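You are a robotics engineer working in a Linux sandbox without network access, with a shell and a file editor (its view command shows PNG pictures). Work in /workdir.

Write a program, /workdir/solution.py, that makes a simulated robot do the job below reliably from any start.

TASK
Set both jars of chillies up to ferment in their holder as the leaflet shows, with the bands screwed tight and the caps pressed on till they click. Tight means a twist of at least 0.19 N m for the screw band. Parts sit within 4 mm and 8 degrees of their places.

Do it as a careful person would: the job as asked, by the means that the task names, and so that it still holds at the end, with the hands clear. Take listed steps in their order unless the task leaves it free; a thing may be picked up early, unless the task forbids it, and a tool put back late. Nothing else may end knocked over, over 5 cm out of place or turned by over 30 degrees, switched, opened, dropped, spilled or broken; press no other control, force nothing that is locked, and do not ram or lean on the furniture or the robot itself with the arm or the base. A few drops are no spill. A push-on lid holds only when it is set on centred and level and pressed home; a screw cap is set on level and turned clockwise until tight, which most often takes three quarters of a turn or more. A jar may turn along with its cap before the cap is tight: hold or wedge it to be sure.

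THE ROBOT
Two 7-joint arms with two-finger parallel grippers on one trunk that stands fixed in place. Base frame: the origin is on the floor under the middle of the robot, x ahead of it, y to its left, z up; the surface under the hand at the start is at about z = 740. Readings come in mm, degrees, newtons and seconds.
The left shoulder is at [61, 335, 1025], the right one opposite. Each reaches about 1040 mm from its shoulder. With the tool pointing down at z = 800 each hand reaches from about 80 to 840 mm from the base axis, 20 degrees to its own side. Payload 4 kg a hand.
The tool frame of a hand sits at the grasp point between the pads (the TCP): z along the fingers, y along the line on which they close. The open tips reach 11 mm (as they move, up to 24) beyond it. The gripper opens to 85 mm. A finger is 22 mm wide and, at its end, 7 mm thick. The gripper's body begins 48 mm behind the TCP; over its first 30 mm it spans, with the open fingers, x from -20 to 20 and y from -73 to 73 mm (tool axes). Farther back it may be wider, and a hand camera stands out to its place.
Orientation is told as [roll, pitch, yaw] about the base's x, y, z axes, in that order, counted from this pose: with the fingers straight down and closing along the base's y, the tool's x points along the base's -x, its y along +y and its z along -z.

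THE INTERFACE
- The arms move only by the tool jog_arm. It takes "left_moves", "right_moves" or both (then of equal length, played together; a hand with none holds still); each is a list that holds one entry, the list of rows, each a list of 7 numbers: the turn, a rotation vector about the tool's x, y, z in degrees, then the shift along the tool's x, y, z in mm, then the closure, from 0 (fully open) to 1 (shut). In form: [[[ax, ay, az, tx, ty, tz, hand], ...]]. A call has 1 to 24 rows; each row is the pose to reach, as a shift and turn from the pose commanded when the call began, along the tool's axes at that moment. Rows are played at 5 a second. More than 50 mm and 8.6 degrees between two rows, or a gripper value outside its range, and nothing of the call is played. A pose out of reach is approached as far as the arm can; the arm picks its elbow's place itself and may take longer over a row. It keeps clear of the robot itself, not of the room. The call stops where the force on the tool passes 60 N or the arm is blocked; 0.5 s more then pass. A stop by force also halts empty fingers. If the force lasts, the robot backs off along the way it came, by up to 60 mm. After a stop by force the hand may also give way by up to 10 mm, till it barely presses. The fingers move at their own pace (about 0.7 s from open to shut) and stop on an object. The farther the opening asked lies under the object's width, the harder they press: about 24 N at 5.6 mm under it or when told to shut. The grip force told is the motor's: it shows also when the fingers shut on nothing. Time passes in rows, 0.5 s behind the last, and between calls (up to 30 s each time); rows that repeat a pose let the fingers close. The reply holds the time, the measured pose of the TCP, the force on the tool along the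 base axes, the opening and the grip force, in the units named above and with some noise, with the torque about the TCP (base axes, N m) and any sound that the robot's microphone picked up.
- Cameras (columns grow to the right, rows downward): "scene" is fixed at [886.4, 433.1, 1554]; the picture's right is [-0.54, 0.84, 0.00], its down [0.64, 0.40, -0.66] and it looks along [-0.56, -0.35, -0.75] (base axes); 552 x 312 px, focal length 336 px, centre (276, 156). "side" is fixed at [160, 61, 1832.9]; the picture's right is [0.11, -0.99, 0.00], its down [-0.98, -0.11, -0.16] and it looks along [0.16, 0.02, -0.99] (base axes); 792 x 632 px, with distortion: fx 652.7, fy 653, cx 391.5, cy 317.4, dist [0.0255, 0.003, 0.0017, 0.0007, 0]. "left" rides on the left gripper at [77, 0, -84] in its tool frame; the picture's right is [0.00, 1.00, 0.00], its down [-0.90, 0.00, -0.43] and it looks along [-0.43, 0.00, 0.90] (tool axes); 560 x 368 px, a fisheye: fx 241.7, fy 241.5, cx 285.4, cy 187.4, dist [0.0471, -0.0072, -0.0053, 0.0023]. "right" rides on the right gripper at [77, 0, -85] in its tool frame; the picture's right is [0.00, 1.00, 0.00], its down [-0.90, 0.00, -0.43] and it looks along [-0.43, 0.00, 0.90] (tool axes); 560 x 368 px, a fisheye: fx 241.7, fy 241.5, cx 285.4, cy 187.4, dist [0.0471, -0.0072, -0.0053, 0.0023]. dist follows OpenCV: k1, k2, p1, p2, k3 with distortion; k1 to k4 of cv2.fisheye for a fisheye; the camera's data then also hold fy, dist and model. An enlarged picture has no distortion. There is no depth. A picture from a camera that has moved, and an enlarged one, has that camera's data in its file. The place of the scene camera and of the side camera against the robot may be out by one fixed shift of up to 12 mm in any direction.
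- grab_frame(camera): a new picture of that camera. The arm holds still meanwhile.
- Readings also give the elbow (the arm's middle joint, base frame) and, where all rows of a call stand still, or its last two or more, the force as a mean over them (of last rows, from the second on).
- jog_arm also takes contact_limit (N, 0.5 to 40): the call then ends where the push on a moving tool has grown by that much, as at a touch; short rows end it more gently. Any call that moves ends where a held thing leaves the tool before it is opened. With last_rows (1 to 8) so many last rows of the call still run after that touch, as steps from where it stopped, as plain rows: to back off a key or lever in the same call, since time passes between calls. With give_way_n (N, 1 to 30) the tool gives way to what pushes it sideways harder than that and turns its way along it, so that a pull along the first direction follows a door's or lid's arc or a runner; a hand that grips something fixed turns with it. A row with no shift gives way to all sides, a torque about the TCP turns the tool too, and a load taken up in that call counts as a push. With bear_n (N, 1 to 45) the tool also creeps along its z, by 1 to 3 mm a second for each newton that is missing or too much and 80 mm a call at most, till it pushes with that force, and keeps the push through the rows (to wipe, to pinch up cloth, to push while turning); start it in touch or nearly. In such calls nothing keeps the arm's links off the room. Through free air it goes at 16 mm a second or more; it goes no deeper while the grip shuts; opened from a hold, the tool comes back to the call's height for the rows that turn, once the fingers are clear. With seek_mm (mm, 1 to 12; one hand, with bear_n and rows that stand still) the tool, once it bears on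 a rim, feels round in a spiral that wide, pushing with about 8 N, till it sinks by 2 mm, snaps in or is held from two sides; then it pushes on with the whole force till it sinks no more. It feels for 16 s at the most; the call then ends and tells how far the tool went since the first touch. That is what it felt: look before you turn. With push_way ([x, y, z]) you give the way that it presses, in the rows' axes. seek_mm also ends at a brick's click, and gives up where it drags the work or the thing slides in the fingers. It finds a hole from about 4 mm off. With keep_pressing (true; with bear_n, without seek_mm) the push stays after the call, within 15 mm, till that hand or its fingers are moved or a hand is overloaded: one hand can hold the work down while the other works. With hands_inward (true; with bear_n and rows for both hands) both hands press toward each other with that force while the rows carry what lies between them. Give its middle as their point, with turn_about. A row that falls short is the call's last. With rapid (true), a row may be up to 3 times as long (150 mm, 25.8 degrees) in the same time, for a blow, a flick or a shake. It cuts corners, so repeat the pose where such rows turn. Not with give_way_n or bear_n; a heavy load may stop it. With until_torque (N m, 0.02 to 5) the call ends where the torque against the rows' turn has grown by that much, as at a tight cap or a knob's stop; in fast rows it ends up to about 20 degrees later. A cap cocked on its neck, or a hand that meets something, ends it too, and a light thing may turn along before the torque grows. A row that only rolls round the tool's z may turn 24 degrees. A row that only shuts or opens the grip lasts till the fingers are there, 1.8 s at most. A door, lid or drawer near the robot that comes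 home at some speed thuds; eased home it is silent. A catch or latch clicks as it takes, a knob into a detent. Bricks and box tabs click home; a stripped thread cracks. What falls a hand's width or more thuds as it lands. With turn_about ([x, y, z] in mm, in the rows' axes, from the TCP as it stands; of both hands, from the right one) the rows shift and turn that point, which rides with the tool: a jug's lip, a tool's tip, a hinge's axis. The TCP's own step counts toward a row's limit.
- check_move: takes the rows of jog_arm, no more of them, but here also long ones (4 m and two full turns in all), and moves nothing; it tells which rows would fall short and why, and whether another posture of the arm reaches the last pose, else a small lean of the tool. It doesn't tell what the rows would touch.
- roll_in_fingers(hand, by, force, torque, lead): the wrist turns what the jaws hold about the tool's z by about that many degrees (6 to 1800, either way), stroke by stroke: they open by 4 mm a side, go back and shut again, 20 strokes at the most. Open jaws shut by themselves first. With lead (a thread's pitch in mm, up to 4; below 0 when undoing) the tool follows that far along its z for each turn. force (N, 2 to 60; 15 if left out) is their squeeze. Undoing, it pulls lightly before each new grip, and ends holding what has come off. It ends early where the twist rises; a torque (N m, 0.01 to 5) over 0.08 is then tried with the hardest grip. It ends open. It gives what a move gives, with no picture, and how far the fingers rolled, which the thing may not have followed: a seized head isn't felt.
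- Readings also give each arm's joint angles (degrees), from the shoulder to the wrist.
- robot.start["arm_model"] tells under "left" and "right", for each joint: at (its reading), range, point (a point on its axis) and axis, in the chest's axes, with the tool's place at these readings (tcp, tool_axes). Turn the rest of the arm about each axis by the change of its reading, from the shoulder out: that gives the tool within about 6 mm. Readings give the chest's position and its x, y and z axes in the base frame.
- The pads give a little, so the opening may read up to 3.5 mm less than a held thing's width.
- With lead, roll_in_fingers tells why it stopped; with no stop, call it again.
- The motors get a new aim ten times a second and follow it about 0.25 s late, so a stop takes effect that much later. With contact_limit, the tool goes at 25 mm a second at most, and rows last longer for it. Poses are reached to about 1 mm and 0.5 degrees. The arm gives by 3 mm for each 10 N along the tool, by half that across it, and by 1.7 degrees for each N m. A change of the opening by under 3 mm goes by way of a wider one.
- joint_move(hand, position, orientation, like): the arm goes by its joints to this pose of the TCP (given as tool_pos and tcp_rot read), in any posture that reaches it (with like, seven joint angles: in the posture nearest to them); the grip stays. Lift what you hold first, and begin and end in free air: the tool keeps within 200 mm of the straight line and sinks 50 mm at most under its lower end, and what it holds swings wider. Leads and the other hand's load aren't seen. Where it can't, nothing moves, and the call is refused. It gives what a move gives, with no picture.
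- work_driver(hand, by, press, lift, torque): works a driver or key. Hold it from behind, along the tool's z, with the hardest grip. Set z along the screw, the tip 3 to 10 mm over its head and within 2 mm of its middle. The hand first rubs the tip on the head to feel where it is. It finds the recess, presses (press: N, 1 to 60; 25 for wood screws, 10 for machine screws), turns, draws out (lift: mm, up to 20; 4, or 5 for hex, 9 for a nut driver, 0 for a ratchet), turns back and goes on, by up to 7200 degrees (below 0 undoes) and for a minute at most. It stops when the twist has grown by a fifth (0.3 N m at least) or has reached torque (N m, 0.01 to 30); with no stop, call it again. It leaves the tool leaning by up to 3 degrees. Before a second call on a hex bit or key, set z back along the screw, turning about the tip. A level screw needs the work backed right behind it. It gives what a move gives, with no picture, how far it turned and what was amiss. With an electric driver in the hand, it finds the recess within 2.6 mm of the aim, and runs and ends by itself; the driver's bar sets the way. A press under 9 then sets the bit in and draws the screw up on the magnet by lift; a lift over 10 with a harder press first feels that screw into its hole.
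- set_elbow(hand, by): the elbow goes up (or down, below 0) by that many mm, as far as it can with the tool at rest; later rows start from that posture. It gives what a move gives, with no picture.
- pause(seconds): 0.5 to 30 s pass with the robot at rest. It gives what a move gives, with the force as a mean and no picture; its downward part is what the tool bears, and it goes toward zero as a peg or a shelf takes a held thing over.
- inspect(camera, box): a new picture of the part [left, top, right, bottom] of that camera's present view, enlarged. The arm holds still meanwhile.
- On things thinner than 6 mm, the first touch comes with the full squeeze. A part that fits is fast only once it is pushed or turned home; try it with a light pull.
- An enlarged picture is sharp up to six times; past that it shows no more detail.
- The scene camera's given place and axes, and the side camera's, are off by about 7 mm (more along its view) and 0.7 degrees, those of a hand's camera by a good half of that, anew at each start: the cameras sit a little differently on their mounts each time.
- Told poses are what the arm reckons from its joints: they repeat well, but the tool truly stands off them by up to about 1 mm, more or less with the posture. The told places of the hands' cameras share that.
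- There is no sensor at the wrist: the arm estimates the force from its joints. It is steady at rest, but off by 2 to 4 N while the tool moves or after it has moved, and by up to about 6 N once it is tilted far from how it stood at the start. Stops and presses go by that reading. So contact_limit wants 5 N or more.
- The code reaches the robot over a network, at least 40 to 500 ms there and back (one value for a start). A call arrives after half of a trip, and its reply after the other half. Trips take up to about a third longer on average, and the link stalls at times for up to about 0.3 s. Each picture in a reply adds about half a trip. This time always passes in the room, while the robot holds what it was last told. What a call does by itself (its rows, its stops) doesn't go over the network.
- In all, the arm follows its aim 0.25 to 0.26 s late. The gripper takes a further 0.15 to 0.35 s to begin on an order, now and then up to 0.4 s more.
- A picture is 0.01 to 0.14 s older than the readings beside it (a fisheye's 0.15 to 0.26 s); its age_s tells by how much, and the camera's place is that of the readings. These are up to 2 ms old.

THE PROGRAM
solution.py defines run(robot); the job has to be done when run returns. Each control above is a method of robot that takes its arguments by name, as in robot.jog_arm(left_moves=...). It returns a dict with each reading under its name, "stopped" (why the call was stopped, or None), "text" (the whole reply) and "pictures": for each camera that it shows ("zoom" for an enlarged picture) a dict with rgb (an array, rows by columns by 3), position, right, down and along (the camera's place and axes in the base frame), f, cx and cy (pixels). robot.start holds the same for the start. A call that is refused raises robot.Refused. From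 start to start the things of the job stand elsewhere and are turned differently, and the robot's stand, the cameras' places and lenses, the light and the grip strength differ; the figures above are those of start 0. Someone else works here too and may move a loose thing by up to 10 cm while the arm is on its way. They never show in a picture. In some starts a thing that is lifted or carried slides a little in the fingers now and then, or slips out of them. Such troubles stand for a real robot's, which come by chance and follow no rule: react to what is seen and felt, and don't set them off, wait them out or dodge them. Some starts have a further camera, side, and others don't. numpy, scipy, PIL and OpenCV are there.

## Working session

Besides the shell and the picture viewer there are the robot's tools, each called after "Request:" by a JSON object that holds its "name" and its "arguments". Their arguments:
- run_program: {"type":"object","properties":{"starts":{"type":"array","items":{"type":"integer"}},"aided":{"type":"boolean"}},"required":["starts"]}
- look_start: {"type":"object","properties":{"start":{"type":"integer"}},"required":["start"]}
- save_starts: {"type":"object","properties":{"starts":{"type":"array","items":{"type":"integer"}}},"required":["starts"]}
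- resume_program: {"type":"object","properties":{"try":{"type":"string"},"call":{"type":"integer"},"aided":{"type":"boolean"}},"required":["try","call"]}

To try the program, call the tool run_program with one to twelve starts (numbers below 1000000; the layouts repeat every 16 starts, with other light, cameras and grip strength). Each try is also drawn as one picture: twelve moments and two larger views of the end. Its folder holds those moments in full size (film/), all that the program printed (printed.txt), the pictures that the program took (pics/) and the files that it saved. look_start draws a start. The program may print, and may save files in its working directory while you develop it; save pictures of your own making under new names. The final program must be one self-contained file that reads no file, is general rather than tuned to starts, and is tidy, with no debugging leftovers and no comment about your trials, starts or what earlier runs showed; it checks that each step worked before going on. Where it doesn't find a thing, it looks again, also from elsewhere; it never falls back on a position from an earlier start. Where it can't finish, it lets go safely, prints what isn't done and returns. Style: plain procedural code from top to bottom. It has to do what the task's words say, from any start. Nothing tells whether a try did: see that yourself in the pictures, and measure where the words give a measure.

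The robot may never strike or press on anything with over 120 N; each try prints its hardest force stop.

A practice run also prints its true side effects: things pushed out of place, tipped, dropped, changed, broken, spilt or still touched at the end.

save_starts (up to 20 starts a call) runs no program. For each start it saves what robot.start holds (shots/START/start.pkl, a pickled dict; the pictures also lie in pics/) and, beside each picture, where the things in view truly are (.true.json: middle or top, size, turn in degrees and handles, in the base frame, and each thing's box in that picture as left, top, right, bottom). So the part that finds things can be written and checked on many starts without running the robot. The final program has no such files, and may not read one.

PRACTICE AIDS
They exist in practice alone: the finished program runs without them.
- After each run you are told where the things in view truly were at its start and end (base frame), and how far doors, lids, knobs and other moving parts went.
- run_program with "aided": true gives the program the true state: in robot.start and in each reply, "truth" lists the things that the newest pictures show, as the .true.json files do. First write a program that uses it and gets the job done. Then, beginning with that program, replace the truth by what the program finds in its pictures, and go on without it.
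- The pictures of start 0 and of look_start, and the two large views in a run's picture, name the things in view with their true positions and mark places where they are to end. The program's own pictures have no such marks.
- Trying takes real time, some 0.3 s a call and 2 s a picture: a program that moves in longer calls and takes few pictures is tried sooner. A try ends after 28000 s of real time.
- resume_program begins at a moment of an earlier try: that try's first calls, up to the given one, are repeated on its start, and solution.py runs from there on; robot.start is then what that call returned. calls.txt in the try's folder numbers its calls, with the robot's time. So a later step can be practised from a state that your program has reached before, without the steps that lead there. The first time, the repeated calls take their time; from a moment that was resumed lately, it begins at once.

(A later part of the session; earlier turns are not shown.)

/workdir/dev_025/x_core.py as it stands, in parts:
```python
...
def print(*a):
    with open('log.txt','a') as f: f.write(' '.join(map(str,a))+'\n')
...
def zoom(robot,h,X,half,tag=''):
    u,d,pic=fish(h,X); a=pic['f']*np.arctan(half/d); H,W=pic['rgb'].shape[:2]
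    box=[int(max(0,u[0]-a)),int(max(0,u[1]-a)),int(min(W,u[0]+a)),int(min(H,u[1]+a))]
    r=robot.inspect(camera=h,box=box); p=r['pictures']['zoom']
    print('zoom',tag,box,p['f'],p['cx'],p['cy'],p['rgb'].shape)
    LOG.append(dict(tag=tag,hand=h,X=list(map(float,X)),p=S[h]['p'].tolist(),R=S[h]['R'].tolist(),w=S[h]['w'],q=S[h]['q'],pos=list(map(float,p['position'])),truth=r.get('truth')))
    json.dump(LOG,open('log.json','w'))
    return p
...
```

View /workdir/runs/025_start154/film.png

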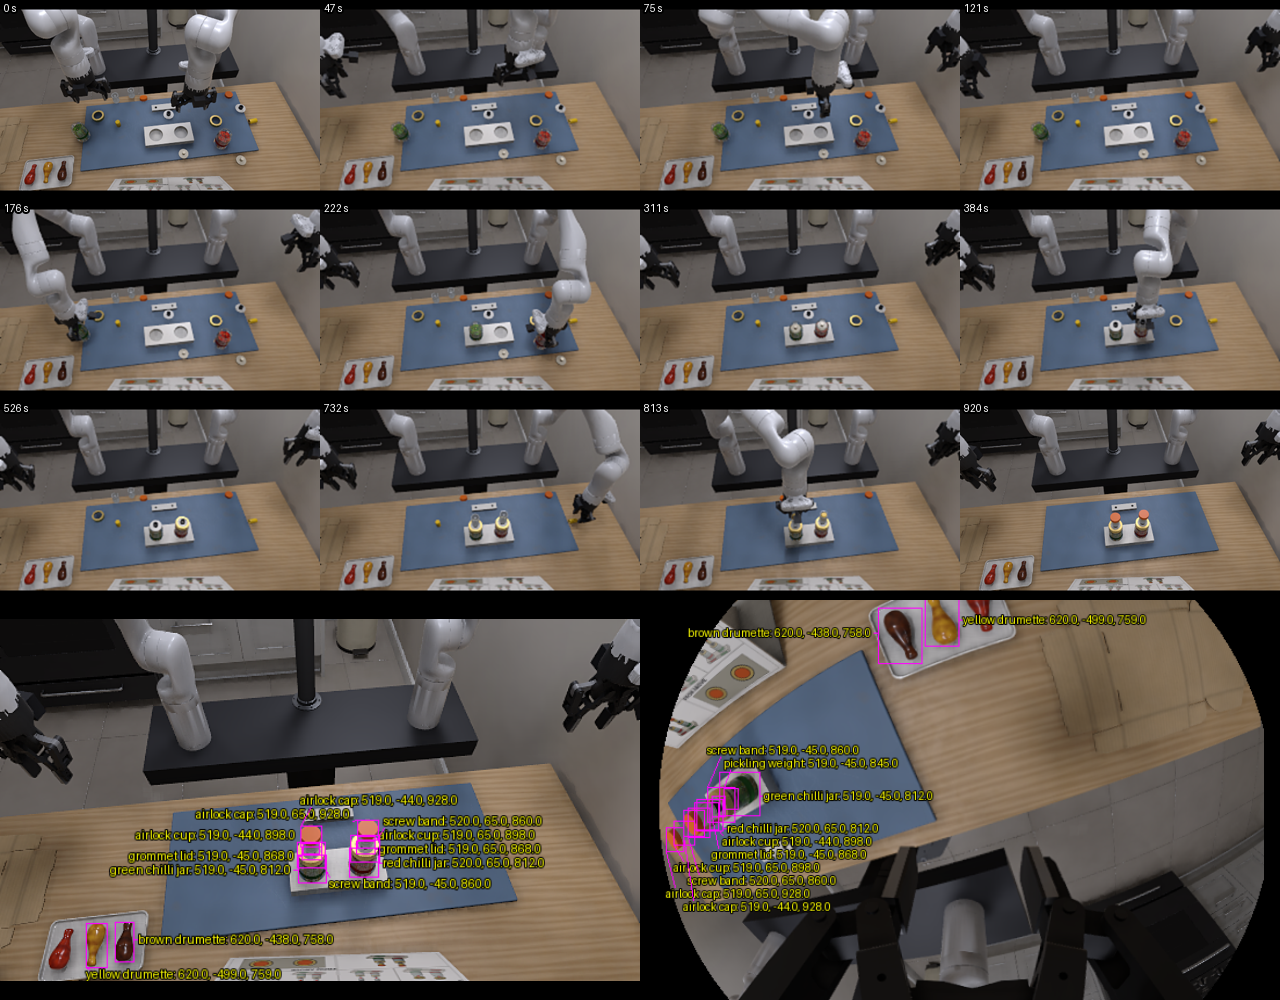

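```bash
cd /workdir && ls pics | head -50; ls runs | head -30; ls runs/001*/ runs/001*/pics | head -40
```

```text
002_start0
003_start0
004_start0
004_start12
004_start3
005_start1
005_start10
005_start11
005_start13
005_start15
005_start2
005_start7
006_start14
007_start14
007_start4
008_start14
008_start30
008_start46
009_start30
010_start30
011_start30
012_start30
013_start0
013_start12
013_start14
013_start3
014_start101
014_start102
014_start103
014_start104ls: cannot access 'runs/001*/': No such file or directory
ls: cannot access 'runs/001*/pics': No such file or directory
```

```bash
cd /workdir && ls runs/002_start0/pics runs/003_start0/pics | head -60; ls dev /tmp/*.png 2>/dev/null| head -150 | tr '\n' ' '
```

```text
runs/002_start0/pics:
000_left.json
000_left.png
000_right.json
000_right.png
000_scene.json
000_scene.png
000_side.json
000_side.png
001_zoom.json
001_zoom.png
002_zoom.json
002_zoom.png
003_zoom.json
003_zoom.png
004_zoom.json
004_zoom.png
005_zoom.json
005_zoom.png
006_zoom.json
006_zoom.png
007_zoom.json
007_zoom.png
008_zoom.json
008_zoom.png

runs/003_start0/pics:
000_left.json
000_left.png
000_right.json
000_right.png
000_scene.json
000_scene.png
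000_side.json
000_side.png
002_right.json
002_right.png
006_zoom.json
006_zoom.png
011_zoom.json
011_zoom.png
016_zoom.json
016_zoom.png
021_zoom.json
021_zoom.png
025_zoom.json
025_zoom.png
030_zoom.json
030_zoom.png
034_zoom.json
034_zoom.png
039_zoom.json
039_zoom.png
044_zoom.json
044_zoom.png
/tmp/m.png /tmp/m0.png /tmp/m1.png /tmp/m12.png /tmp/m2.png /tmp/m3.png /tmp/v0.png /tmp/v1.png /tmp/v2.png /tmp/v3.png /tmp/v4.png /tmp/v5.png /tmp/v6.png /tmp/v7.png  dev: L.sh a_head.py b_vis.py bias.py build.sh c_arm.py cal.pkl d_task.py ed.py endoff.py lg.sh mont.py off.py rp.py t_cal.py t_close.py t_col.py t_dim.py t_dim0.py t_fing.py t_j.py t_surv.py tight.py v0.py wd.py x_core.py x_mech.py x_run.py z_debug.py 
```

```bash
cd /workdir && python3 - <<'EOF'
import cv2,numpy as np,glob
ims=[cv2.imread(f) for f in sorted(glob.glob('runs/002_start0/pics/*zoom.png'))]
print([i.shape for i in ims])
ims=[cv2.resize(i,(640,int(640*i.shape[0]/i.shape[1]))) for i in ims]
h=max(i.shape[0] for i in ims)
ims=[cv2.copyMakeBorder(i,0,h-i.shape[0],0,0,cv2.BORDER_CONSTANT) for i in ims]
while len(ims)%3: ims.append(ims[0]*0)
cv2.imwrite('/tmp/m.png',np.vstack([np.hstack(ims[k:k+3]) for k in range(0,len(ims),3)]))
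EOF
```

```text
[(632, 792, 3), (632, 792, 3), (632, 792, 3), (560, 560, 3), (632, 792, 3), (632, 792, 3), (632, 792, 3), (632, 792, 3)]
```

View /tmp/m.png

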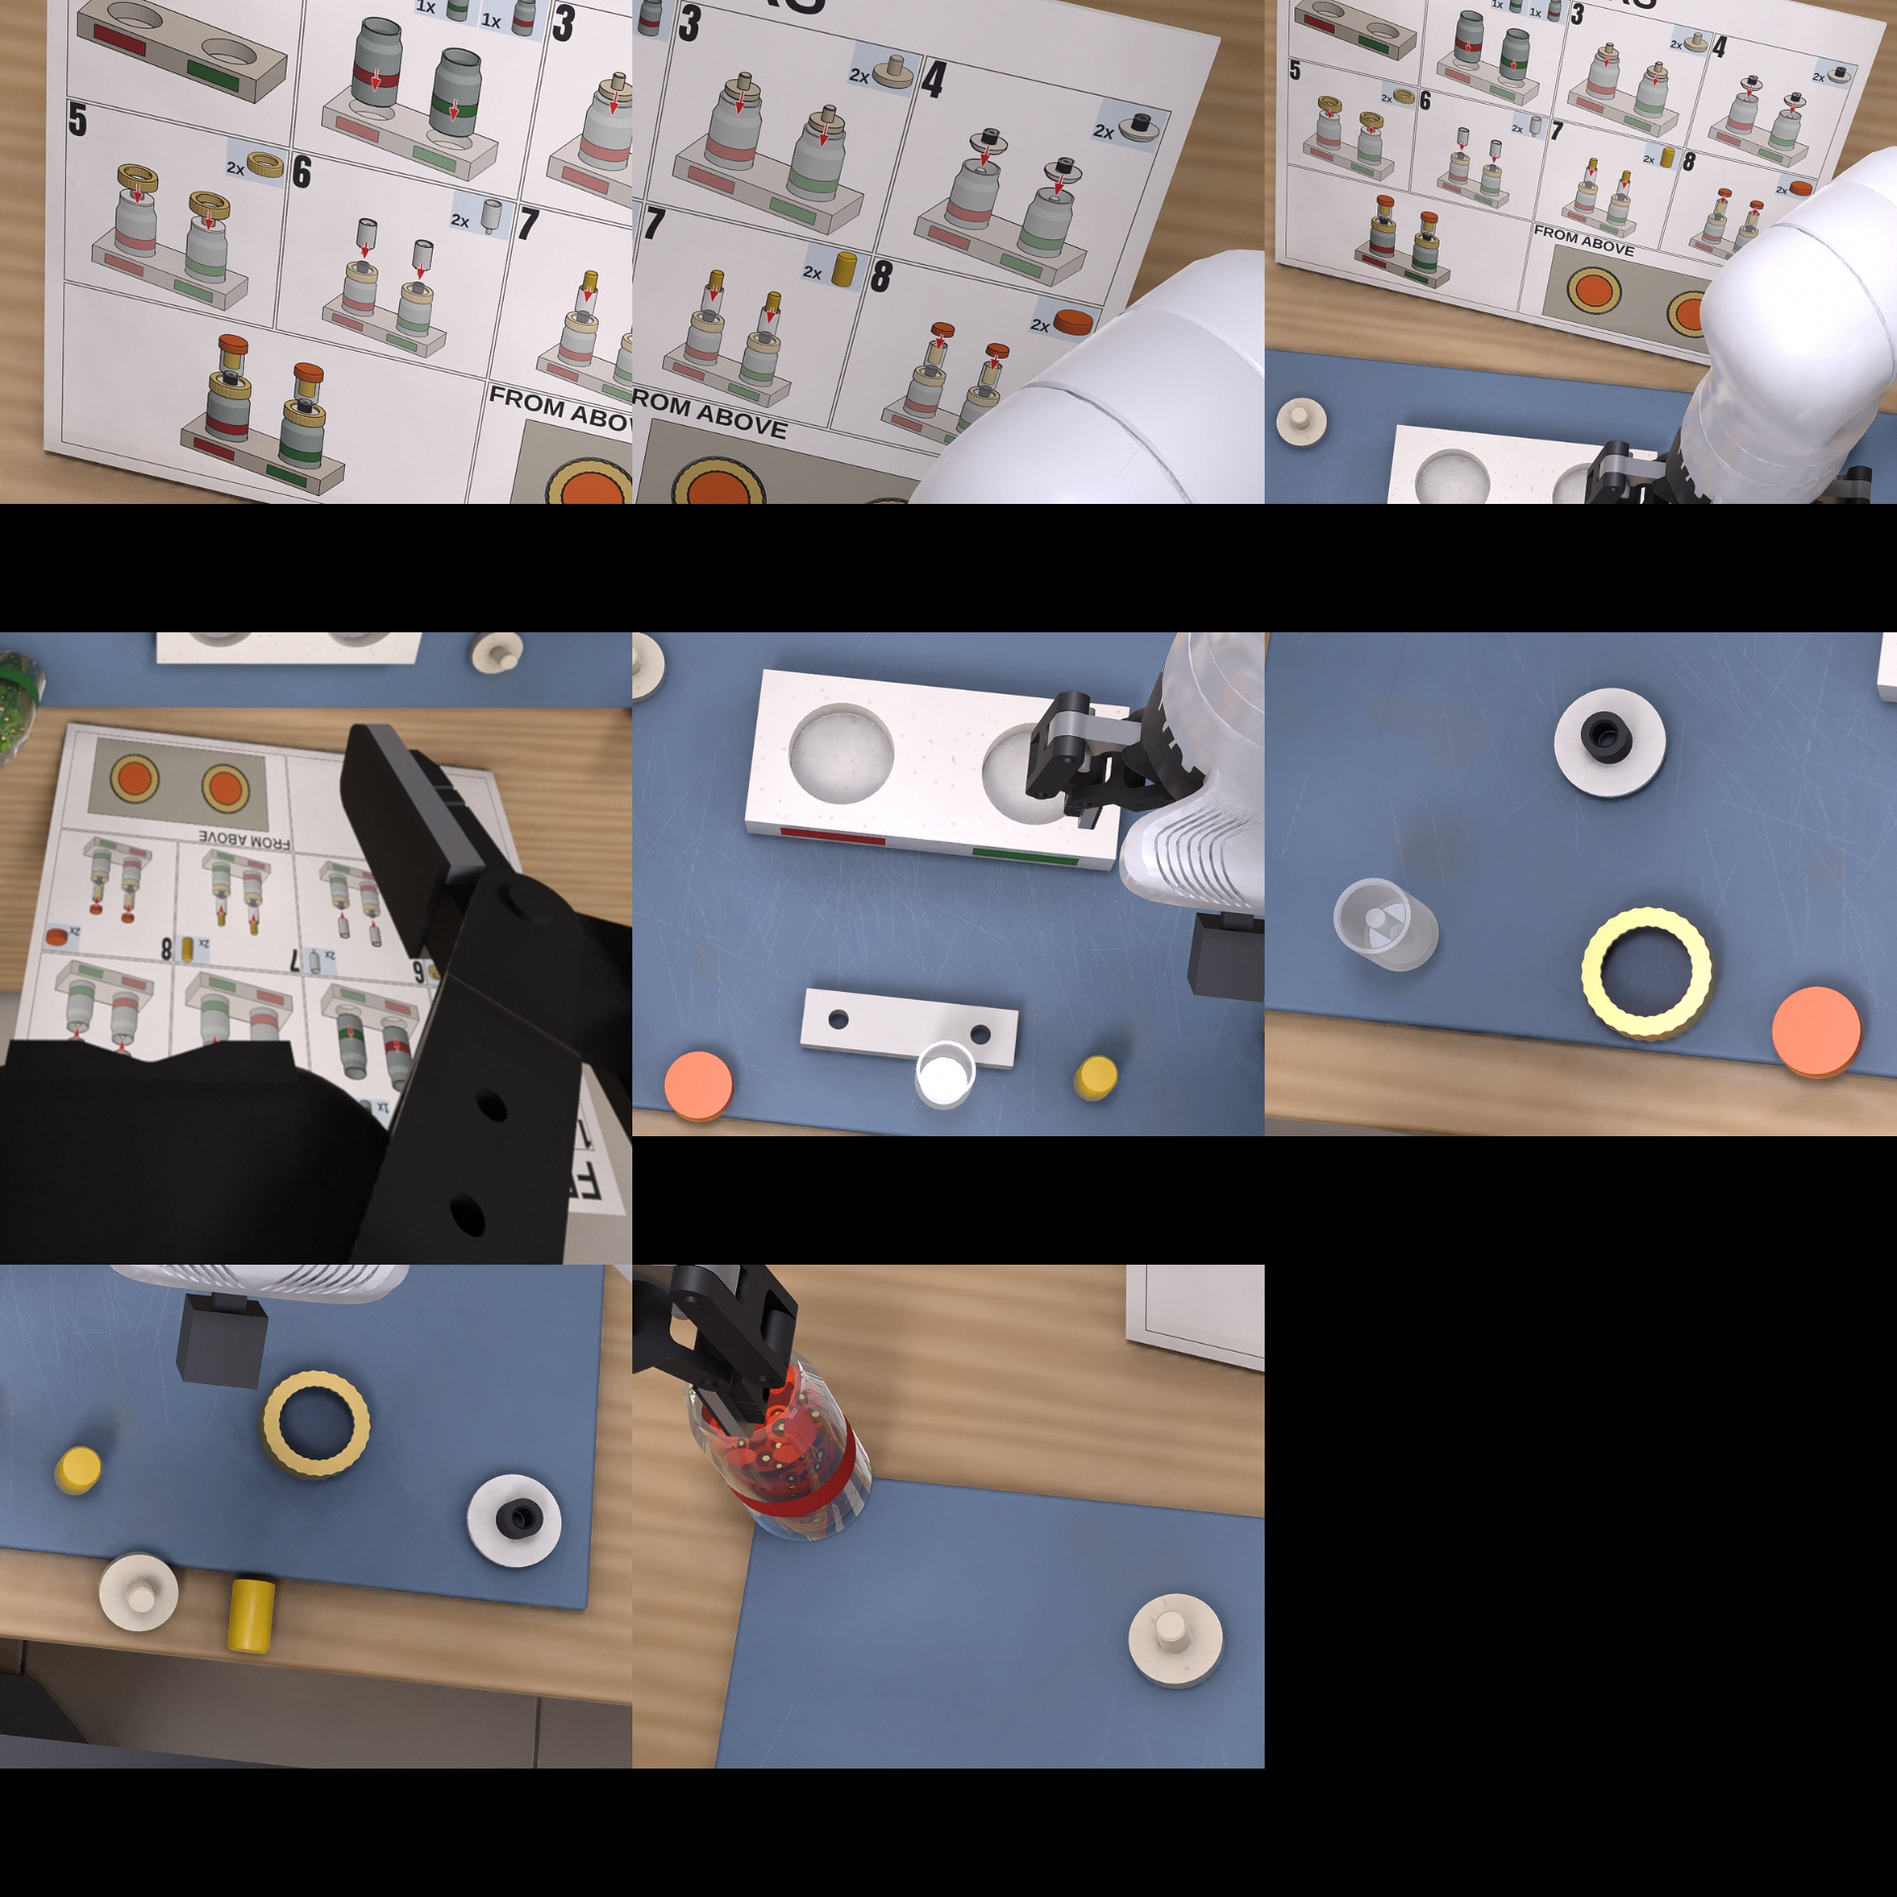

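Request:
{"name": "run_program", "arguments": {"starts": [161,162,163,164,165,166,167,168,169,170,171,172]}}

```text
start 161: the program ran to its end; ended at 714 s after 454 calls; force stops 0; side effects: none; picture: runs/026_start161/film.png
truly, at the start (base frame, mm): red chilli jar middle [363.0, 358.0, 800.0], turned -66.0 degrees; pickling weight middle [544.0, 380.0, 763.0], turned 59.0 degrees; grommet lid middle [413.0, 102.0, 762.0], turned 111.0 degrees; airlock cup middle [342.0, 201.0, 783.0], turned -3.0 degrees; airlock bell middle [581.0, 147.0, 768.0], turned -137.0 degrees; green chilli jar middle [469.0, -282.0, 800.0], turned 54.0 degrees; pickling weight middle [575.0, -325.0, 763.0], turned -177.0 degrees; grommet lid middle [288.0, -282.0, 754.0], turned 114.0 degrees; airlock cup middle [285.0, -68.0, 773.0], turned -34.0 degrees; airlock bell middle [544.0, -122.0, 768.0], turned -109.0 degrees; screw band middle [507.0, 287.0, 758.0], turned 104.0 degrees; airlock cap middle [305.0, 139.0, 754.0], turned -61.0 degrees; screw band middle [648.0, -308.0, 754.0], turned -79.0 degrees; airlock cap middle [395.0, -198.0, 756.0], turned -56.0 degrees; jar holder middle [520.0, 10.0, 765.0], turned -90.0 degrees; blue prep board middle [470.0, 10.0, 753.0], turned -90.0 degrees
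truly, at the end (base frame, mm): red chilli jar middle [519.0, 65.0, 812.0], turned -163.0 degrees; pickling weight middle [519.0, 64.0, 845.0], turned 52.0 degrees; grommet lid middle [519.0, 65.0, 868.0], turned 88.0 degrees; airlock cup middle [519.0, 65.0, 898.0], turned 11.0 degrees; airlock bell middle [520.0, 65.0, 910.0], turned -139.0 degrees; green chilli jar middle [520.0, -45.0, 812.0], turned 136.0 degrees; pickling weight middle [519.0, -46.0, 845.0], turned 177.0 degrees; grommet lid middle [520.0, -45.0, 868.0], turned 15.0 degrees; airlock cup middle [519.0, -45.0, 898.0], turned -79.0 degrees; airlock bell middle [518.0, -45.0, 910.0], turned 140.0 degrees; screw band middle [519.0, 65.0, 860.0], turned -118.0 degrees; airlock cap middle [519.0, 65.0, 928.0], turned 104.0 degrees; screw band middle [520.0, -45.0, 860.0], turned -147.0 degrees; airlock cap middle [519.0, -45.0, 928.0], turned 140.0 degrees; yellow drumette middle [620.0, -499.0, 759.0], turned -2.0 degrees; brown drumette middle [620.0, -438.0, 758.0], turned -176.0 degrees
red jar: the red jar has been moved
Both jars are set up.

start 162: the program ran to its end; ended at 845 s after 448 calls; force stops 0; side effects: none; picture: runs/026_start162/film.png
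truly, at the start (base frame, mm): red chilli jar middle [568.0, 323.0, 800.0], turned 72.0 degrees; pickling weight middle [544.0, 448.0, 761.0], turned -103.0 degrees; grommet lid middle [424.0, 229.0, 762.0], turned -43.0 degrees; airlock cup middle [432.0, 16.0, 783.0], turned -47.0 degrees; airlock bell middle [422.0, 112.0, 768.0], turned 36.0 degrees; green chilli jar middle [512.0, -258.0, 800.0], turned -10.0 degrees; pickling weight middle [595.0, -296.0, 763.0], turned -60.0 degrees; grommet lid middle [302.0, -152.0, 759.0], turned 15.0 degrees; airlock cup middle [377.0, -124.0, 783.0], turned -144.0 degrees; airlock bell middle [342.0, 155.0, 768.0], turned -18.0 degrees; screw band middle [298.0, 61.0, 755.0], turned -15.0 degrees; airlock cap middle [287.0, 323.0, 746.0], turned -46.0 degrees; screw band middle [472.0, -108.0, 758.0], turned -141.0 degrees; airlock cap middle [290.0, -232.0, 746.0], turned -127.0 degrees; jar holder middle [520.0, 60.0, 765.0], turned -90.0 degrees; blue prep board middle [470.0, 60.0, 753.0], turned -90.0 degrees
truly, at the end (base frame, mm): red chilli jar middle [519.0, 115.0, 812.0], turned -31.0 degrees; pickling weight middle [520.0, 114.0, 845.0], turned 175.0 degrees; grommet lid middle [519.0, 115.0, 868.0], turned -73.0 degrees; airlock cup middle [519.0, 115.0, 898.0], turned -2.0 degrees; airlock bell middle [521.0, 5.0, 910.0], turned -13.0 degrees; green chilli jar middle [520.0, 5.0, 812.0], turned 66.0 degrees; pickling weight middle [519.0, 6.0, 845.0], turned -48.0 degrees; grommet lid middle [519.0, 5.0, 868.0], turned -152.0 degrees; airlock cup middle [520.0, 5.0, 898.0], turned 170.0 degrees; airlock bell middle [519.0, 115.0, 910.0], turned -15.0 degrees; screw band middle [519.0, 115.0, 860.0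], turned 115.0 degrees; airlock cap middle [519.0, 115.0, 928.0], turned 68.0 degrees; screw band middle [520.0, 5.0, 860.0], turned 121.0 degrees; airlock cap middle [520.0, 5.0, 928.0], turned 69.0 degrees; yellow drumette middle [620.0, -449.0, 759.0], turned -2.0 degrees; red drumette middle [620.0, -512.0, 758.0], turned 176.0 degrees
green jar: the weight has been moved
Both jars are set up.

start 163: the program ran to its end; ended at 709 s after 473 calls; force stops 0; side effects: none; picture: runs/026_start163/film.png
truly, at the start (base frame, mm): red chilli jar middle [657.0, 444.0, 795.0], turned 171.0 degrees; pickling weight middle [603.0, 349.0, 763.0], turned -76.0 degrees; grommet lid middle [472.0, 525.0, 762.0], turned 118.0 degrees; airlock cup middle [439.0, 447.0, 783.0], turned 167.0 degrees; airlock bell middle [290.0, 208.0, 758.0], turned 63.0 degrees; green chilli jar middle [592.0, -24.0, 800.0], turned -105.0 degrees; pickling weight middle [530.0, -228.0, 760.0], turned 43.0 degrees; grommet lid middle [373.0, -63.0, 762.0], turned 156.0 degrees; airlock cup middle [548.0, 318.0, 783.0], turned -170.0 degrees; airlock bell middle [529.0, -25.0, 768.0], turned 80.0 degrees; screw band middle [421.0, 357.0, 758.0], turned -16.0 degrees; airlock cap middle [355.0, 442.0, 756.0], turned 38.0 degrees; screw band middle [397.0, -203.0, 758.0], turned -23.0 degrees; airlock cap middle [638.0, -147.0, 753.0], turned -111.0 degrees; jar holder middle [520.0, 160.0, 765.0], turned -90.0 degrees; blue prep board middle [470.0, 160.0, 753.0], turned -90.0 degrees
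truly, at the end (base frame, mm): red chilli jar middle [520.0, 215.0, 812.0], turned 154.0 degrees; pickling weight middle [553.0, 297.0, 763.0], turned 102.0 degrees; grommet lid middle [519.0, 214.0, 868.0], turned -172.0 degrees; airlock cup middle [520.0, 215.0, 898.0], turned 166.0 degrees; airlock bell middle [519.0, 215.0, 910.0], turned 164.0 degrees; green chilli jar middle [520.0, 106.0, 812.0], turned 165.0 degrees; pickling weight middle [520.0, 215.0, 845.0], turned 117.0 degrees; grommet lid middle [373.0, -63.0, 762.0], turned 156.0 degrees; airlock cup middle [549.0, 353.0, 766.0], turned -176.0 degrees; airlock bell middle [529.0, -25.0, 768.0], turned 80.0 degrees; screw band middle [520.0, 215.0, 860.0], turned 86.0 degrees; airlock cap middle [520.0, 215.0, 928.0], turned 38.0 degrees; screw band middle [397.0, -203.0, 758.0], turned -23.0 degrees; airlock cap middle [638.0, -147.0, 753.0], turned -111.0 degrees; red drumette middle [620.0, -412.0, 758.0], turned 176.0 degrees; yellow drumette middle [620.0, -349.0, 759.0], turned -2.0 degrees
red jar: the weight slipped out of the fingers
red jar: the weight is handed over by way of the board
Not done: green jar: the weight and all after it are not in place

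start 164: the program ran to its end; ended at 737 s after 468 calls; force stops 0; side effects: none; picture: runs/026_start164/film.png
truly, at the start (base frame, mm): red chilli jar middle [482.0, 432.0, 800.0], turned -81.0 degrees; pickling weight middle [474.0, 323.0, 763.0], turned 178.0 degrees; grommet lid middle [460.0, 238.0, 762.0], turned 131.0 degrees; airlock cup middle [382.0, 148.0, 783.0], turned -72.0 degrees; airlock bell middle [571.0, 18.0, 768.0], turned 177.0 degrees; green chilli jar middle [355.0, -140.0, 800.0], turned 103.0 degrees; pickling weight middle [415.0, -274.0, 763.0], turned 66.0 degrees; grommet lid middle [555.0, -34.0, 762.0], turned 1.0 degrees; airlock cup middle [470.0, -154.0, 783.0], turned -158.0 degrees; airlock bell middle [318.0, 175.0, 768.0], turned -93.0 degrees; screw band middle [311.0, 386.0, 758.0], turned -107.0 degrees; airlock cap middle [241.0, 180.0, 751.0], turned 8.0 degrees; screw band middle [334.0, -264.0, 758.0], turned -175.0 degrees; airlock cap middle [236.0, 85.0, 746.0], turned 10.0 degrees; jar holder middle [470.0, 60.0, 765.0], turned -90.0 degrees; brown drumette middle [570.0, -388.0, 758.0], turned -176.0 degrees
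truly, at the end (base frame, mm): red chilli jar middle [470.0, 115.0, 812.0], turned -4.0 degrees; pickling weight middle [470.0, 115.0, 845.0], turned 89.0 degrees; grommet lid middle [470.0, 115.0, 868.0], turned 116.0 degrees; airlock cup middle [470.0, 115.0, 898.0], turned -87.0 degrees; airlock bell middle [470.0, 4.0, 910.0], turned -49.0 degrees; green chilli jar middle [470.0, 5.0, 812.0], turned 176.0 degrees; pickling weight middle [470.0, 5.0, 845.0], turned 48.0 degrees; grommet lid middle [470.0, 4.0, 868.0], turned 28.0 degrees; airlock cup middle [469.0, 4.0, 898.0], turned 157.0 degrees; airlock bell middle [470.0, 115.0, 910.0], turned 155.0 degrees; screw band middle [470.0, 115.0, 860.0], turned -2.0 degrees; airlock cap middle [470.0, 115.0, 928.0], turned 94.0 degrees; screw band middle [470.0, 5.0, 860.0], turned -45.0 degrees; airlock cap middle [469.0, 4.0, 928.0], turned 11.0 degrees; yellow drumette middle [570.0, -449.0, 759.0], turned -2.0 degrees; red drumette middle [570.0, -512.0, 758.0], turned 176.0 degrees
red jar: the bell is not where it was
Both jars are set up.

start 165: the program ran to its end; ended at 766 s after 423 calls; force stops 0; side effects: none; picture: runs/026_start165/film.png
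truly, at the start (base frame, mm): red chilli jar middle [642.0, 344.0, 800.0], turned -26.0 degrees; pickling weight middle [675.0, 457.0, 763.0], turned 107.0 degrees; grommet lid middle [361.0, 144.0, 762.0], turned -95.0 degrees; airlock cup middle [475.0, 265.0, 783.0], turned -99.0 degrees; airlock bell middle [669.0, 164.0, 768.0], turned 19.0 degrees; green chilli jar middle [634.0, -40.0, 800.0], turned 144.0 degrees; pickling weight middle [630.0, -159.0, 763.0], turned 165.0 degrees; grommet lid middle [537.0, 6.0, 762.0], turned 17.0 degrees; airlock cup middle [349.0, 287.0, 773.0], turned -154.0 degrees; airlock bell middle [345.0, 213.0, 758.0], turned 62.0 degrees; screw band middle [405.0, 398.0, 758.0], turned 124.0 degrees; airlock cap middle [489.0, 363.0, 756.0], turned 28.0 degrees; screw band middle [420.0, -73.0, 758.0], turned 164.0 degrees; airlock cap middle [421.0, -192.0, 756.0], turned -127.0 degrees; jar holder middle [570.0, 160.0, 765.0], turned -90.0 degrees; blue prep board middle [520.0, 160.0, 753.0], turned -90.0 degrees
truly, at the end (base frame, mm): red chilli jar middle [569.0, 215.0, 812.0], turned -34.0 degrees; pickling weight middle [570.0, 215.0, 845.0], turned 25.0 degrees; grommet lid middle [569.0, 216.0, 868.0], turned -102.0 degrees; airlock cup middle [570.0, 105.0, 898.0], turned -99.0 degrees; airlock bell middle [571.0, 106.0, 910.0], turned -38.0 degrees; green chilli jar middle [569.0, 106.0, 812.0], turned 49.0 degrees; pickling weight middle [570.0, 104.0, 845.0], turned -107.0 degrees; grommet lid middle [569.0, 106.0, 868.0], turned -3.0 degrees; airlock cup middle [569.0, 216.0, 898.0], turned -154.0 degrees; airlock bell middle [571.0, 216.0, 910.0], turned 58.0 degrees; screw band middle [569.0, 215.0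, 860.0], turned -98.0 degrees; airlock cap middle [569.0, 216.0, 928.0], turned 28.0 degrees; screw band middle [570.0, 106.0, 860.0], turned -52.0 degrees; airlock cap middle [570.0, 105.0, 928.0], turned -128.0 degrees; red drumette middle [670.0, -412.0, 758.0], turned 176.0 degrees; yellow drumette middle [670.0, -349.0, 759.0], turned -2.0 degrees
Both jars are set up.

start 166: the program ran to its end; ended at 739 s after 444 calls; force stops 0; side effects: none; picture: runs/026_start166/film.png
truly, at the start (base frame, mm): red chilli jar middle [521.0, 257.0, 800.0], turned -14.0 degrees; pickling weight middle [411.0, 221.0, 763.0], turned -140.0 degrees; grommet lid middle [281.0, 305.0, 762.0], turned 13.0 degrees; airlock cup middle [516.0, -116.0, 783.0], turned 40.0 degrees; airlock bell middle [577.0, 93.0, 768.0], turned 97.0 degrees; green chilli jar middle [366.0, 26.0, 800.0], turned -168.0 degrees; pickling weight middle [253.0, -48.0, 761.0], turned 8.0 degrees; grommet lid middle [361.0, 110.0, 762.0], turned -44.0 degrees; airlock cup middle [391.0, -40.0, 783.0], turned 80.0 degrees; airlock bell middle [574.0, -242.0, 768.0], turned -89.0 degrees; screw band middle [432.0, 379.0, 758.0], turned -84.0 degrees; airlock cap middle [511.0, 435.0, 756.0], turned 86.0 degrees; screw band middle [448.0, -270.0, 758.0], turned -55.0 degrees; airlock cap middle [332.0, -76.0, 756.0], turned 24.0 degrees; jar holder middle [470.0, 60.0, 765.0], turned -90.0 degrees; brown drumette middle [570.0, -388.0, 758.0], turned -176.0 degrees
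truly, at the end (base frame, mm): red chilli jar middle [470.0, 115.0, 812.0], turned -25.0 degrees; pickling weight middle [470.0, 115.0, 845.0], turned -154.0 degrees; grommet lid middle [470.0, 116.0, 868.0], turned 4.0 degrees; airlock cup middle [470.0, 5.0, 898.0], turned -19.0 degrees; airlock bell middle [470.0, 118.0, 910.0], turned -122.0 degrees; green chilli jar middle [469.0, 5.0, 812.0], turned 93.0 degrees; pickling weight middle [469.0, 7.0, 845.0], turned -1.0 degrees; grommet lid middle [470.0, 5.0, 868.0], turned -98.0 degrees; airlock cup middle [470.0, 117.0, 898.0], turned 95.0 degrees; airlock bell middle [470.0, 5.0, 910.0], turned -87.0 degrees; screw band middle [470.0, 115.0, 860.0], turned 53.0 degrees; airlock cap middle [470.0, 117.0, 928.0], turned 86.0 degrees; screw band middle [469.0, 5.0, 860.0], turned 179.0 degrees; airlock cap middle [470.0, 5.0, 928.0], turned 24.0 degrees; yellow drumette middle [570.0, -449.0, 759.0], turned -2.0 degrees; red drumette middle [570.0, -512.0, 758.0], turned 176.0 degrees
Both jars are set up.

start 167: the program ran to its end; ended at 724 s after 444 calls; force stops 0; side effects: none; picture: runs/026_start167/film.png
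truly, at the start (base frame, mm): red chilli jar middle [286.0, 260.0, 795.0], turned 72.0 degrees; pickling weight middle [386.0, 132.0, 763.0], turned 163.0 degrees; grommet lid middle [523.0, 336.0, 762.0], turned 1.0 degrees; airlock cup middle [616.0, 45.0, 783.0], turned -19.0 degrees; airlock bell middle [328.0, -148.0, 768.0], turned -27.0 degrees; green chilli jar middle [546.0, -395.0, 800.0], turned -146.0 degrees; pickling weight middle [429.0, -74.0, 763.0], turned -9.0 degrees; grommet lid middle [574.0, -282.0, 762.0], turned 162.0 degrees; airlock cup middle [313.0, 69.0, 783.0], turned -57.0 degrees; airlock bell middle [312.0, -272.0, 768.0], turned 12.0 degrees; screw band middle [560.0, 243.0, 758.0], turned 116.0 degrees; airlock cap middle [419.0, 287.0, 756.0], turned -154.0 degrees; screw band middle [391.0, -260.0, 758.0], turned -78.0 degrees; airlock cap middle [318.0, -335.0, 756.0], turned -70.0 degrees; jar holder middle [520.0, -40.0, 765.0], turned -90.0 degrees; blue prep board middle [470.0, -40.0, 753.0], turned -90.0 degrees
truly, at the end (base frame, mm): red chilli jar middle [519.0, 15.0, 812.0], turned -71.0 degrees; pickling weight middle [520.0, 13.0, 845.0], turned 162.0 degrees; grommet lid middle [519.0, 14.0, 868.0], turned -16.0 degrees; airlock cup middle [521.0, -95.0, 898.0], turned -78.0 degrees; airlock bell middle [519.0, 13.0, 910.0], turned -30.0 degrees; green chilli jar middle [520.0, -94.0, 812.0], turned 109.0 degrees; pickling weight middle [520.0, -95.0, 845.0], turned 37.0 degrees; grommet lid middle [521.0, -95.0, 868.0], turned 145.0 degrees; airlock cup middle [519.0, 14.0, 898.0], turned -57.0 degrees; airlock bell middle [519.0, -95.0, 910.0], turned 135.0 degrees; screw band middle [519.0, 15.0,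 860.0], turned -99.0 degrees; airlock cap middle [519.0, 14.0, 928.0], turned -154.0 degrees; screw band middle [520.0, -94.0, 860.0], turned 54.0 degrees; airlock cap middle [521.0, -95.0, 928.0], turned 140.0 degrees; yellow drumette middle [620.0, -549.0, 759.0], turned -2.0 degrees; brown drumette middle [620.0, -488.0, 758.0], turned -176.0 degrees
red jar: the left arm stopped in row 15 (left hand): the arm was blocked; the commanded pose is now the measured one
red jar: the left arm stopped in row 1 (left hand): the arm was blocked (upper arm on something outside); the commanded pose is now the measured one
Both jars are set up.

start 168: the program ran to its end; ended at 860 s after 464 calls; force stops 0; side effects: none; picture: runs/026_start168/film.png
truly, at the start (base frame, mm): red chilli jar middle [405.0, 380.0, 800.0], turned -125.0 degrees; pickling weight middle [303.0, 355.0, 763.0], turned 158.0 degrees; grommet lid middle [413.0, 262.0, 762.0], turned 146.0 degrees; airlock cup middle [317.0, -235.0, 783.0], turned -154.0 degrees; airlock bell middle [346.0, 184.0, 768.0], turned -143.0 degrees; green chilli jar middle [328.0, -328.0, 800.0], turned -108.0 degrees; pickling weight middle [563.0, -337.0, 763.0], turned 79.0 degrees; grommet lid middle [466.0, -160.0, 762.0], turned 100.0 degrees; airlock cup middle [268.0, 265.0, 783.0], turned 164.0 degrees; airlock bell middle [564.0, 81.0, 768.0], turned -65.0 degrees; screw band middle [552.0, 209.0, 758.0], turned -11.0 degrees; airlock cap middle [375.0, 59.0, 756.0], turned 148.0 degrees; screw band middle [389.0, -186.0, 758.0], turned 170.0 degrees; airlock cap middle [256.0, -119.0, 755.0], turned 62.0 degrees; leaflet middle [722.0, 105.0, 873.0], turned -85.0 degrees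; jar holder middle [470.0, 10.0, 765.0], turned -90.0 degrees
truly, at the end (base frame, mm): red chilli jar middle [469.0, 65.0, 812.0], turned -49.0 degrees; pickling weight middle [468.0, 66.0, 845.0], turned 146.0 degrees; grommet lid middle [469.0, 66.0, 868.0], turned 131.0 degrees; airlock cup middle [469.0, -45.0, 898.0], turned 160.0 degrees; airlock bell middle [469.0, 65.0, 910.0], turned -147.0 degrees; green chilli jar middle [469.0, -45.0, 812.0], turned -24.0 degrees; pickling weight middle [469.0, -45.0, 845.0], turned 72.0 degrees; grommet lid middle [469.0, -45.0, 868.0], turned 93.0 degrees; airlock cup middle [469.0, 65.0, 898.0], turned 179.0 degrees; airlock bell middle [470.0, -46.0, 910.0], turned 56.0 degrees; screw band middle [469.0, 65.0, 860.0], turned -104.0 degrees; airlock cap middle [469.0, 65.0, 928.0], turned -77.0 degrees; screw band middle [469.0, -45.0, 860.0], turned -55.0 degrees; airlock cap middle [469.0, -45.0, 928.0], turned -56.0 degrees; yellow drumette middle [570.0, -499.0, 759.0], turned -2.0 degrees; brown drumette middle [570.0, -438.0, 758.0], turned -176.0 degrees
red jar: the weight has been moved
red jar: the weight is not where it was
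Both jars are set up.

start 169: the program ran to its end; ended at 638 s after 442 calls; force stops 0; side effects: none; picture: runs/026_start169/film.png
truly, at the start (base frame, mm): red chilli jar middle [367.0, 346.0, 800.0], turned 167.0 degrees; pickling weight middle [574.0, 382.0, 763.0], turned 82.0 degrees; grommet lid middle [288.0, 190.0, 754.0], turned 174.0 degrees; airlock cup middle [420.0, -203.0, 783.0], turned -31.0 degrees; airlock bell middle [292.0, -30.0, 758.0], turned -30.0 degrees; green chilli jar middle [558.0, -100.0, 800.0], turned -25.0 degrees; pickling weight middle [332.0, -183.0, 763.0], turned -58.0 degrees; grommet lid middle [424.0, 69.0, 762.0], turned 178.0 degrees; airlock cup middle [320.0, 261.0, 783.0], turned 19.0 degrees; airlock bell middle [281.0, 132.0, 758.0], turned -88.0 degrees; screw band middle [501.0, 388.0, 758.0], turned 94.0 degrees; airlock cap middle [462.0, 265.0, 756.0], turned -115.0 degrees; screw band middle [570.0, -230.0, 758.0], turned -53.0 degrees; airlock cap middle [347.0, -67.0, 756.0], turned 41.0 degrees; jar holder middle [520.0, 60.0, 765.0], turned -90.0 degrees; blue prep board middle [470.0, 60.0, 753.0], turned -90.0 degrees
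truly, at the end (base frame, mm): red chilli jar middle [519.0, 115.0, 812.0], turned 62.0 degrees; pickling weight middle [520.0, 115.0, 845.0], turned 66.0 degrees; grommet lid middle [519.0, 115.0, 868.0], turned 176.0 degrees; airlock cup middle [520.0, 4.0, 898.0], turned -76.0 degrees; airlock bell middle [521.0, 4.0, 910.0], turned -33.0 degrees; green chilli jar middle [520.0, 5.0, 812.0], turned 57.0 degrees; pickling weight middle [520.0, 3.0, 845.0], turned -65.0 degrees; grommet lid middle [520.0, 5.0, 868.0], turned 97.0 degrees; airlock cup middle [519.0, 115.0, 898.0], turned 34.0 degrees; airlock bell middle [519.0, 115.0, 910.0], turned -86.0 degrees; screw band middle [519.0, 115.0, 860.0], turned -133.0 degrees; airlock cap middle [519.0, 115.0, 928.0], turned -115.0 degrees; screw band middle [520.0, 5.0, 860.0], turned 86.0 degrees; airlock cap middle [520.0, 4.0, 928.0], turned 41.0 degrees; yellow drumette middle [620.0, -449.0, 759.0], turned -2.0 degrees; red drumette middle [620.0, -512.0, 758.0], turned 176.0 degrees
green jar: the lid has been moved
green jar: the lid is not where it was
Both jars are set up.

start 170: the program ran to its end; ended at 728 s after 452 calls; force stops 0; side effects: none; picture: runs/026_start170/film.png
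truly, at the start (base frame, mm): red chilli jar middle [580.0, 232.0, 800.0], turned -23.0 degrees; pickling weight middle [663.0, 298.0, 753.0], turned 152.0 degrees; grommet lid middle [419.0, 376.0, 762.0], turned 166.0 degrees; airlock cup middle [303.0, -220.0, 773.0], turned 73.0 degrees; airlock bell middle [490.0, 415.0, 750.0], turned -178.0 degrees; green chilli jar middle [474.0, -368.0, 800.0], turned -18.0 degrees; pickling weight middle [610.0, 62.0, 763.0], turned -42.0 degrees; grommet lid middle [412.0, 26.0, 762.0], turned -95.0 degrees; airlock cup middle [281.0, -143.0, 773.0], turned -180.0 degrees; airlock bell middle [438.0, -211.0, 768.0], turned -171.0 degrees; screw band middle [474.0, 238.0, 758.0], turned -132.0 degrees; airlock cap middle [333.0, 345.0, 756.0], turned 103.0 degrees; screw band middle [381.0, -306.0, 758.0], turned -140.0 degrees; airlock cap middle [299.0, -85.0, 753.0], turned 115.0 degrees; jar holder middle [520.0, 10.0, 765.0], turned -90.0 degrees; blue prep board middle [470.0, 10.0, 753.0], turned -90.0 degrees
truly, at the end (base frame, mm): red chilli jar middle [520.0, 65.0, 812.0], turned 59.0 degrees; pickling weight middle [520.0, 65.0, 845.0], turned 142.0 degrees; grommet lid middle [520.0, 65.0, 868.0], turned 158.0 degrees; airlock cup middle [520.0, -44.0, 898.0], turned 28.0 degrees; airlock bell middle [520.0, 64.0, 910.0], turned 45.0 degrees; green chilli jar middle [520.0, -45.0, 812.0], turned -118.0 degrees; pickling weight middle [520.0, -44.0, 845.0], turned -51.0 degrees; grommet lid middle [520.0, -45.0, 868.0], turned 90.0 degrees; airlock cup middle [520.0, 65.0, 898.0], turned -165.0 degrees; airlock bell middle [521.0, -45.0, 910.0], turned -167.0 degrees; screw band middle [520.0, 65.0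, 860.0], turned 7.0 degrees; airlock cap middle [520.0, 65.0, 928.0], turned 73.0 degrees; screw band middle [520.0, -45.0, 860.0], turned -4.0 degrees; airlock cap middle [520.0, -44.0, 928.0], turned 115.0 degrees; yellow drumette middle [620.0, -499.0, 759.0], turned -2.0 degrees; brown drumette middle [620.0, -438.0, 758.0], turned -176.0 degrees
Both jars are set up.

start 171: the program ran to its end; ended at 759 s after 454 calls; force stops 0; side effects: none; picture: runs/026_start171/film.png
truly, at the start (base frame, mm): red chilli jar middle [641.0, 248.0, 800.0], turned -136.0 degrees; pickling weight middle [714.0, 334.0, 753.0], turned -62.0 degrees; grommet lid middle [398.0, 368.0, 762.0], turned -63.0 degrees; airlock cup middle [380.0, 113.0, 783.0], turned 47.0 degrees; airlock bell middle [598.0, 424.0, 768.0], turned 156.0 degrees; green chilli jar middle [594.0, -100.0, 800.0], turned 61.0 degrees; pickling weight middle [595.0, -182.0, 763.0], turned -15.0 degrees; grommet lid middle [466.0, 145.0, 762.0], turned -166.0 degrees; airlock cup middle [393.0, 222.0, 783.0], turned -123.0 degrees; airlock bell middle [337.0, -26.0, 750.0], turned 92.0 degrees; screw band middle [540.0, 270.0, 758.0], turned -170.0 degrees; airlock cap middle [528.0, 398.0, 756.0], turned -128.0 degrees; screw band middle [505.0, -280.0, 758.0], turned -69.0 degrees; airlock cap middle [512.0, -205.0, 756.0], turned 7.0 degrees; brown drumette middle [670.0, -388.0, 758.0], turned -176.0 degrees; blue prep board middle [520.0, 60.0, 753.0], turned -90.0 degrees
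truly, at the end (base frame, mm): red chilli jar middle [569.0, 115.0, 812.0], turned 128.0 degrees; pickling weight middle [570.0, 115.0, 845.0], turned -144.0 degrees; grommet lid middle [569.0, 116.0, 868.0], turned -91.0 degrees; airlock cup middle [570.0, 5.0, 898.0], turned 2.0 degrees; airlock bell middle [569.0, 116.0, 910.0], turned 155.0 degrees; green chilli jar middle [570.0, 5.0, 812.0], turned 131.0 degrees; pickling weight middle [570.0, 4.0, 845.0], turned -33.0 degrees; grommet lid middle [570.0, 5.0, 868.0], turned 144.0 degrees; airlock cup middle [569.0, 116.0, 898.0], turned -107.0 degrees; airlock bell middle [571.0, 6.0, 910.0], turned -91.0 degrees; screw band middle [569.0, 115.0, 860.0], turned -26.0 degrees; airlock cap middle [569.0, 116.0, 928.0], turned -129.0 degrees; screw band middle [570.0, 5.0, 860.0], turned 87.0 degrees; airlock cap middle [570.0, 5.0, 928.0], turned 7.0 degrees; yellow drumette middle [670.0, -449.0, 759.0], turned -2.0 degrees; red drumette middle [670.0, -512.0, 758.0], turned 176.0 degrees
Both jars are set up.

start 172: the program ran to its end; ended at 815 s after 498 calls; force stops 0; side effects: none; picture: runs/026_start172/film.png
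truly, at the start (base frame, mm): red chilli jar middle [595.0, 183.0, 800.0], turned 75.0 degrees; pickling weight middle [571.0, 398.0, 761.0], turned -56.0 degrees; grommet lid middle [431.0, 257.0, 762.0], turned -68.0 degrees; airlock cup middle [372.0, 111.0, 783.0], turned 64.0 degrees; airlock bell middle [364.0, 329.0, 768.0], turned -70.0 degrees; green chilli jar middle [532.0, -163.0, 800.0], turned -136.0 degrees; pickling weight middle [662.0, -352.0, 763.0], turned 61.0 degrees; grommet lid middle [344.0, -134.0, 757.0], turned -135.0 degrees; airlock cup middle [486.0, 15.0, 766.0], turned -95.0 degrees; airlock bell middle [494.0, -341.0, 768.0], turned -169.0 degrees; screw band middle [511.0, 219.0, 758.0], turned 105.0 degrees; airlock cap middle [653.0, 372.0, 756.0], turned 152.0 degrees; screw band middle [563.0, -354.0, 758.0], turned 72.0 degrees; airlock cap middle [374.0, -246.0, 756.0], turned 150.0 degrees; blue prep board middle [520.0, 10.0, 753.0], turned -90.0 degrees; jar holder middle [570.0, 10.0, 765.0], turned -90.0 degrees
truly, at the end (base frame, mm): red chilli jar middle [570.0, 65.0, 812.0], turned 162.0 degrees; pickling weight middle [570.0, 66.0, 845.0], turned 133.0 degrees; grommet lid middle [570.0, 65.0, 868.0], turned -79.0 degrees; airlock cup middle [570.0, 65.0, 898.0], turned -145.0 degrees; airlock bell middle [570.0, 65.0, 910.0], turned -72.0 degrees; green chilli jar middle [569.0, -45.0, 812.0], turned 131.0 degrees; pickling weight middle [569.0, -45.0, 845.0], turned 55.0 degrees; grommet lid middle [569.0, -45.0, 868.0], turned -139.0 degrees; airlock cup middle [569.0, -45.0, 898.0], turned 11.0 degrees; airlock bell middle [570.0, -45.0, 910.0], turned -76.0 degrees; screw band middle [570.0, 65.0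, 860.0], turned -111.0 degrees; airlock cap middle [570.0, 65.0, 928.0], turned 155.0 degrees; screw band middle [569.0, -45.0, 860.0], turned -143.0 degrees; airlock cap middle [569.0, -45.0, 928.0], turned 150.0 degrees; yellow drumette middle [670.0, -499.0, 759.0], turned -2.0 degrees; brown drumette middle [670.0, -438.0, 758.0], turned -176.0 degrees
green jar: the cup is not where it was
green jar: no clear grasp of the cup was found
green jar: no clear grasp of the cup was found
Both jars are set up.
```

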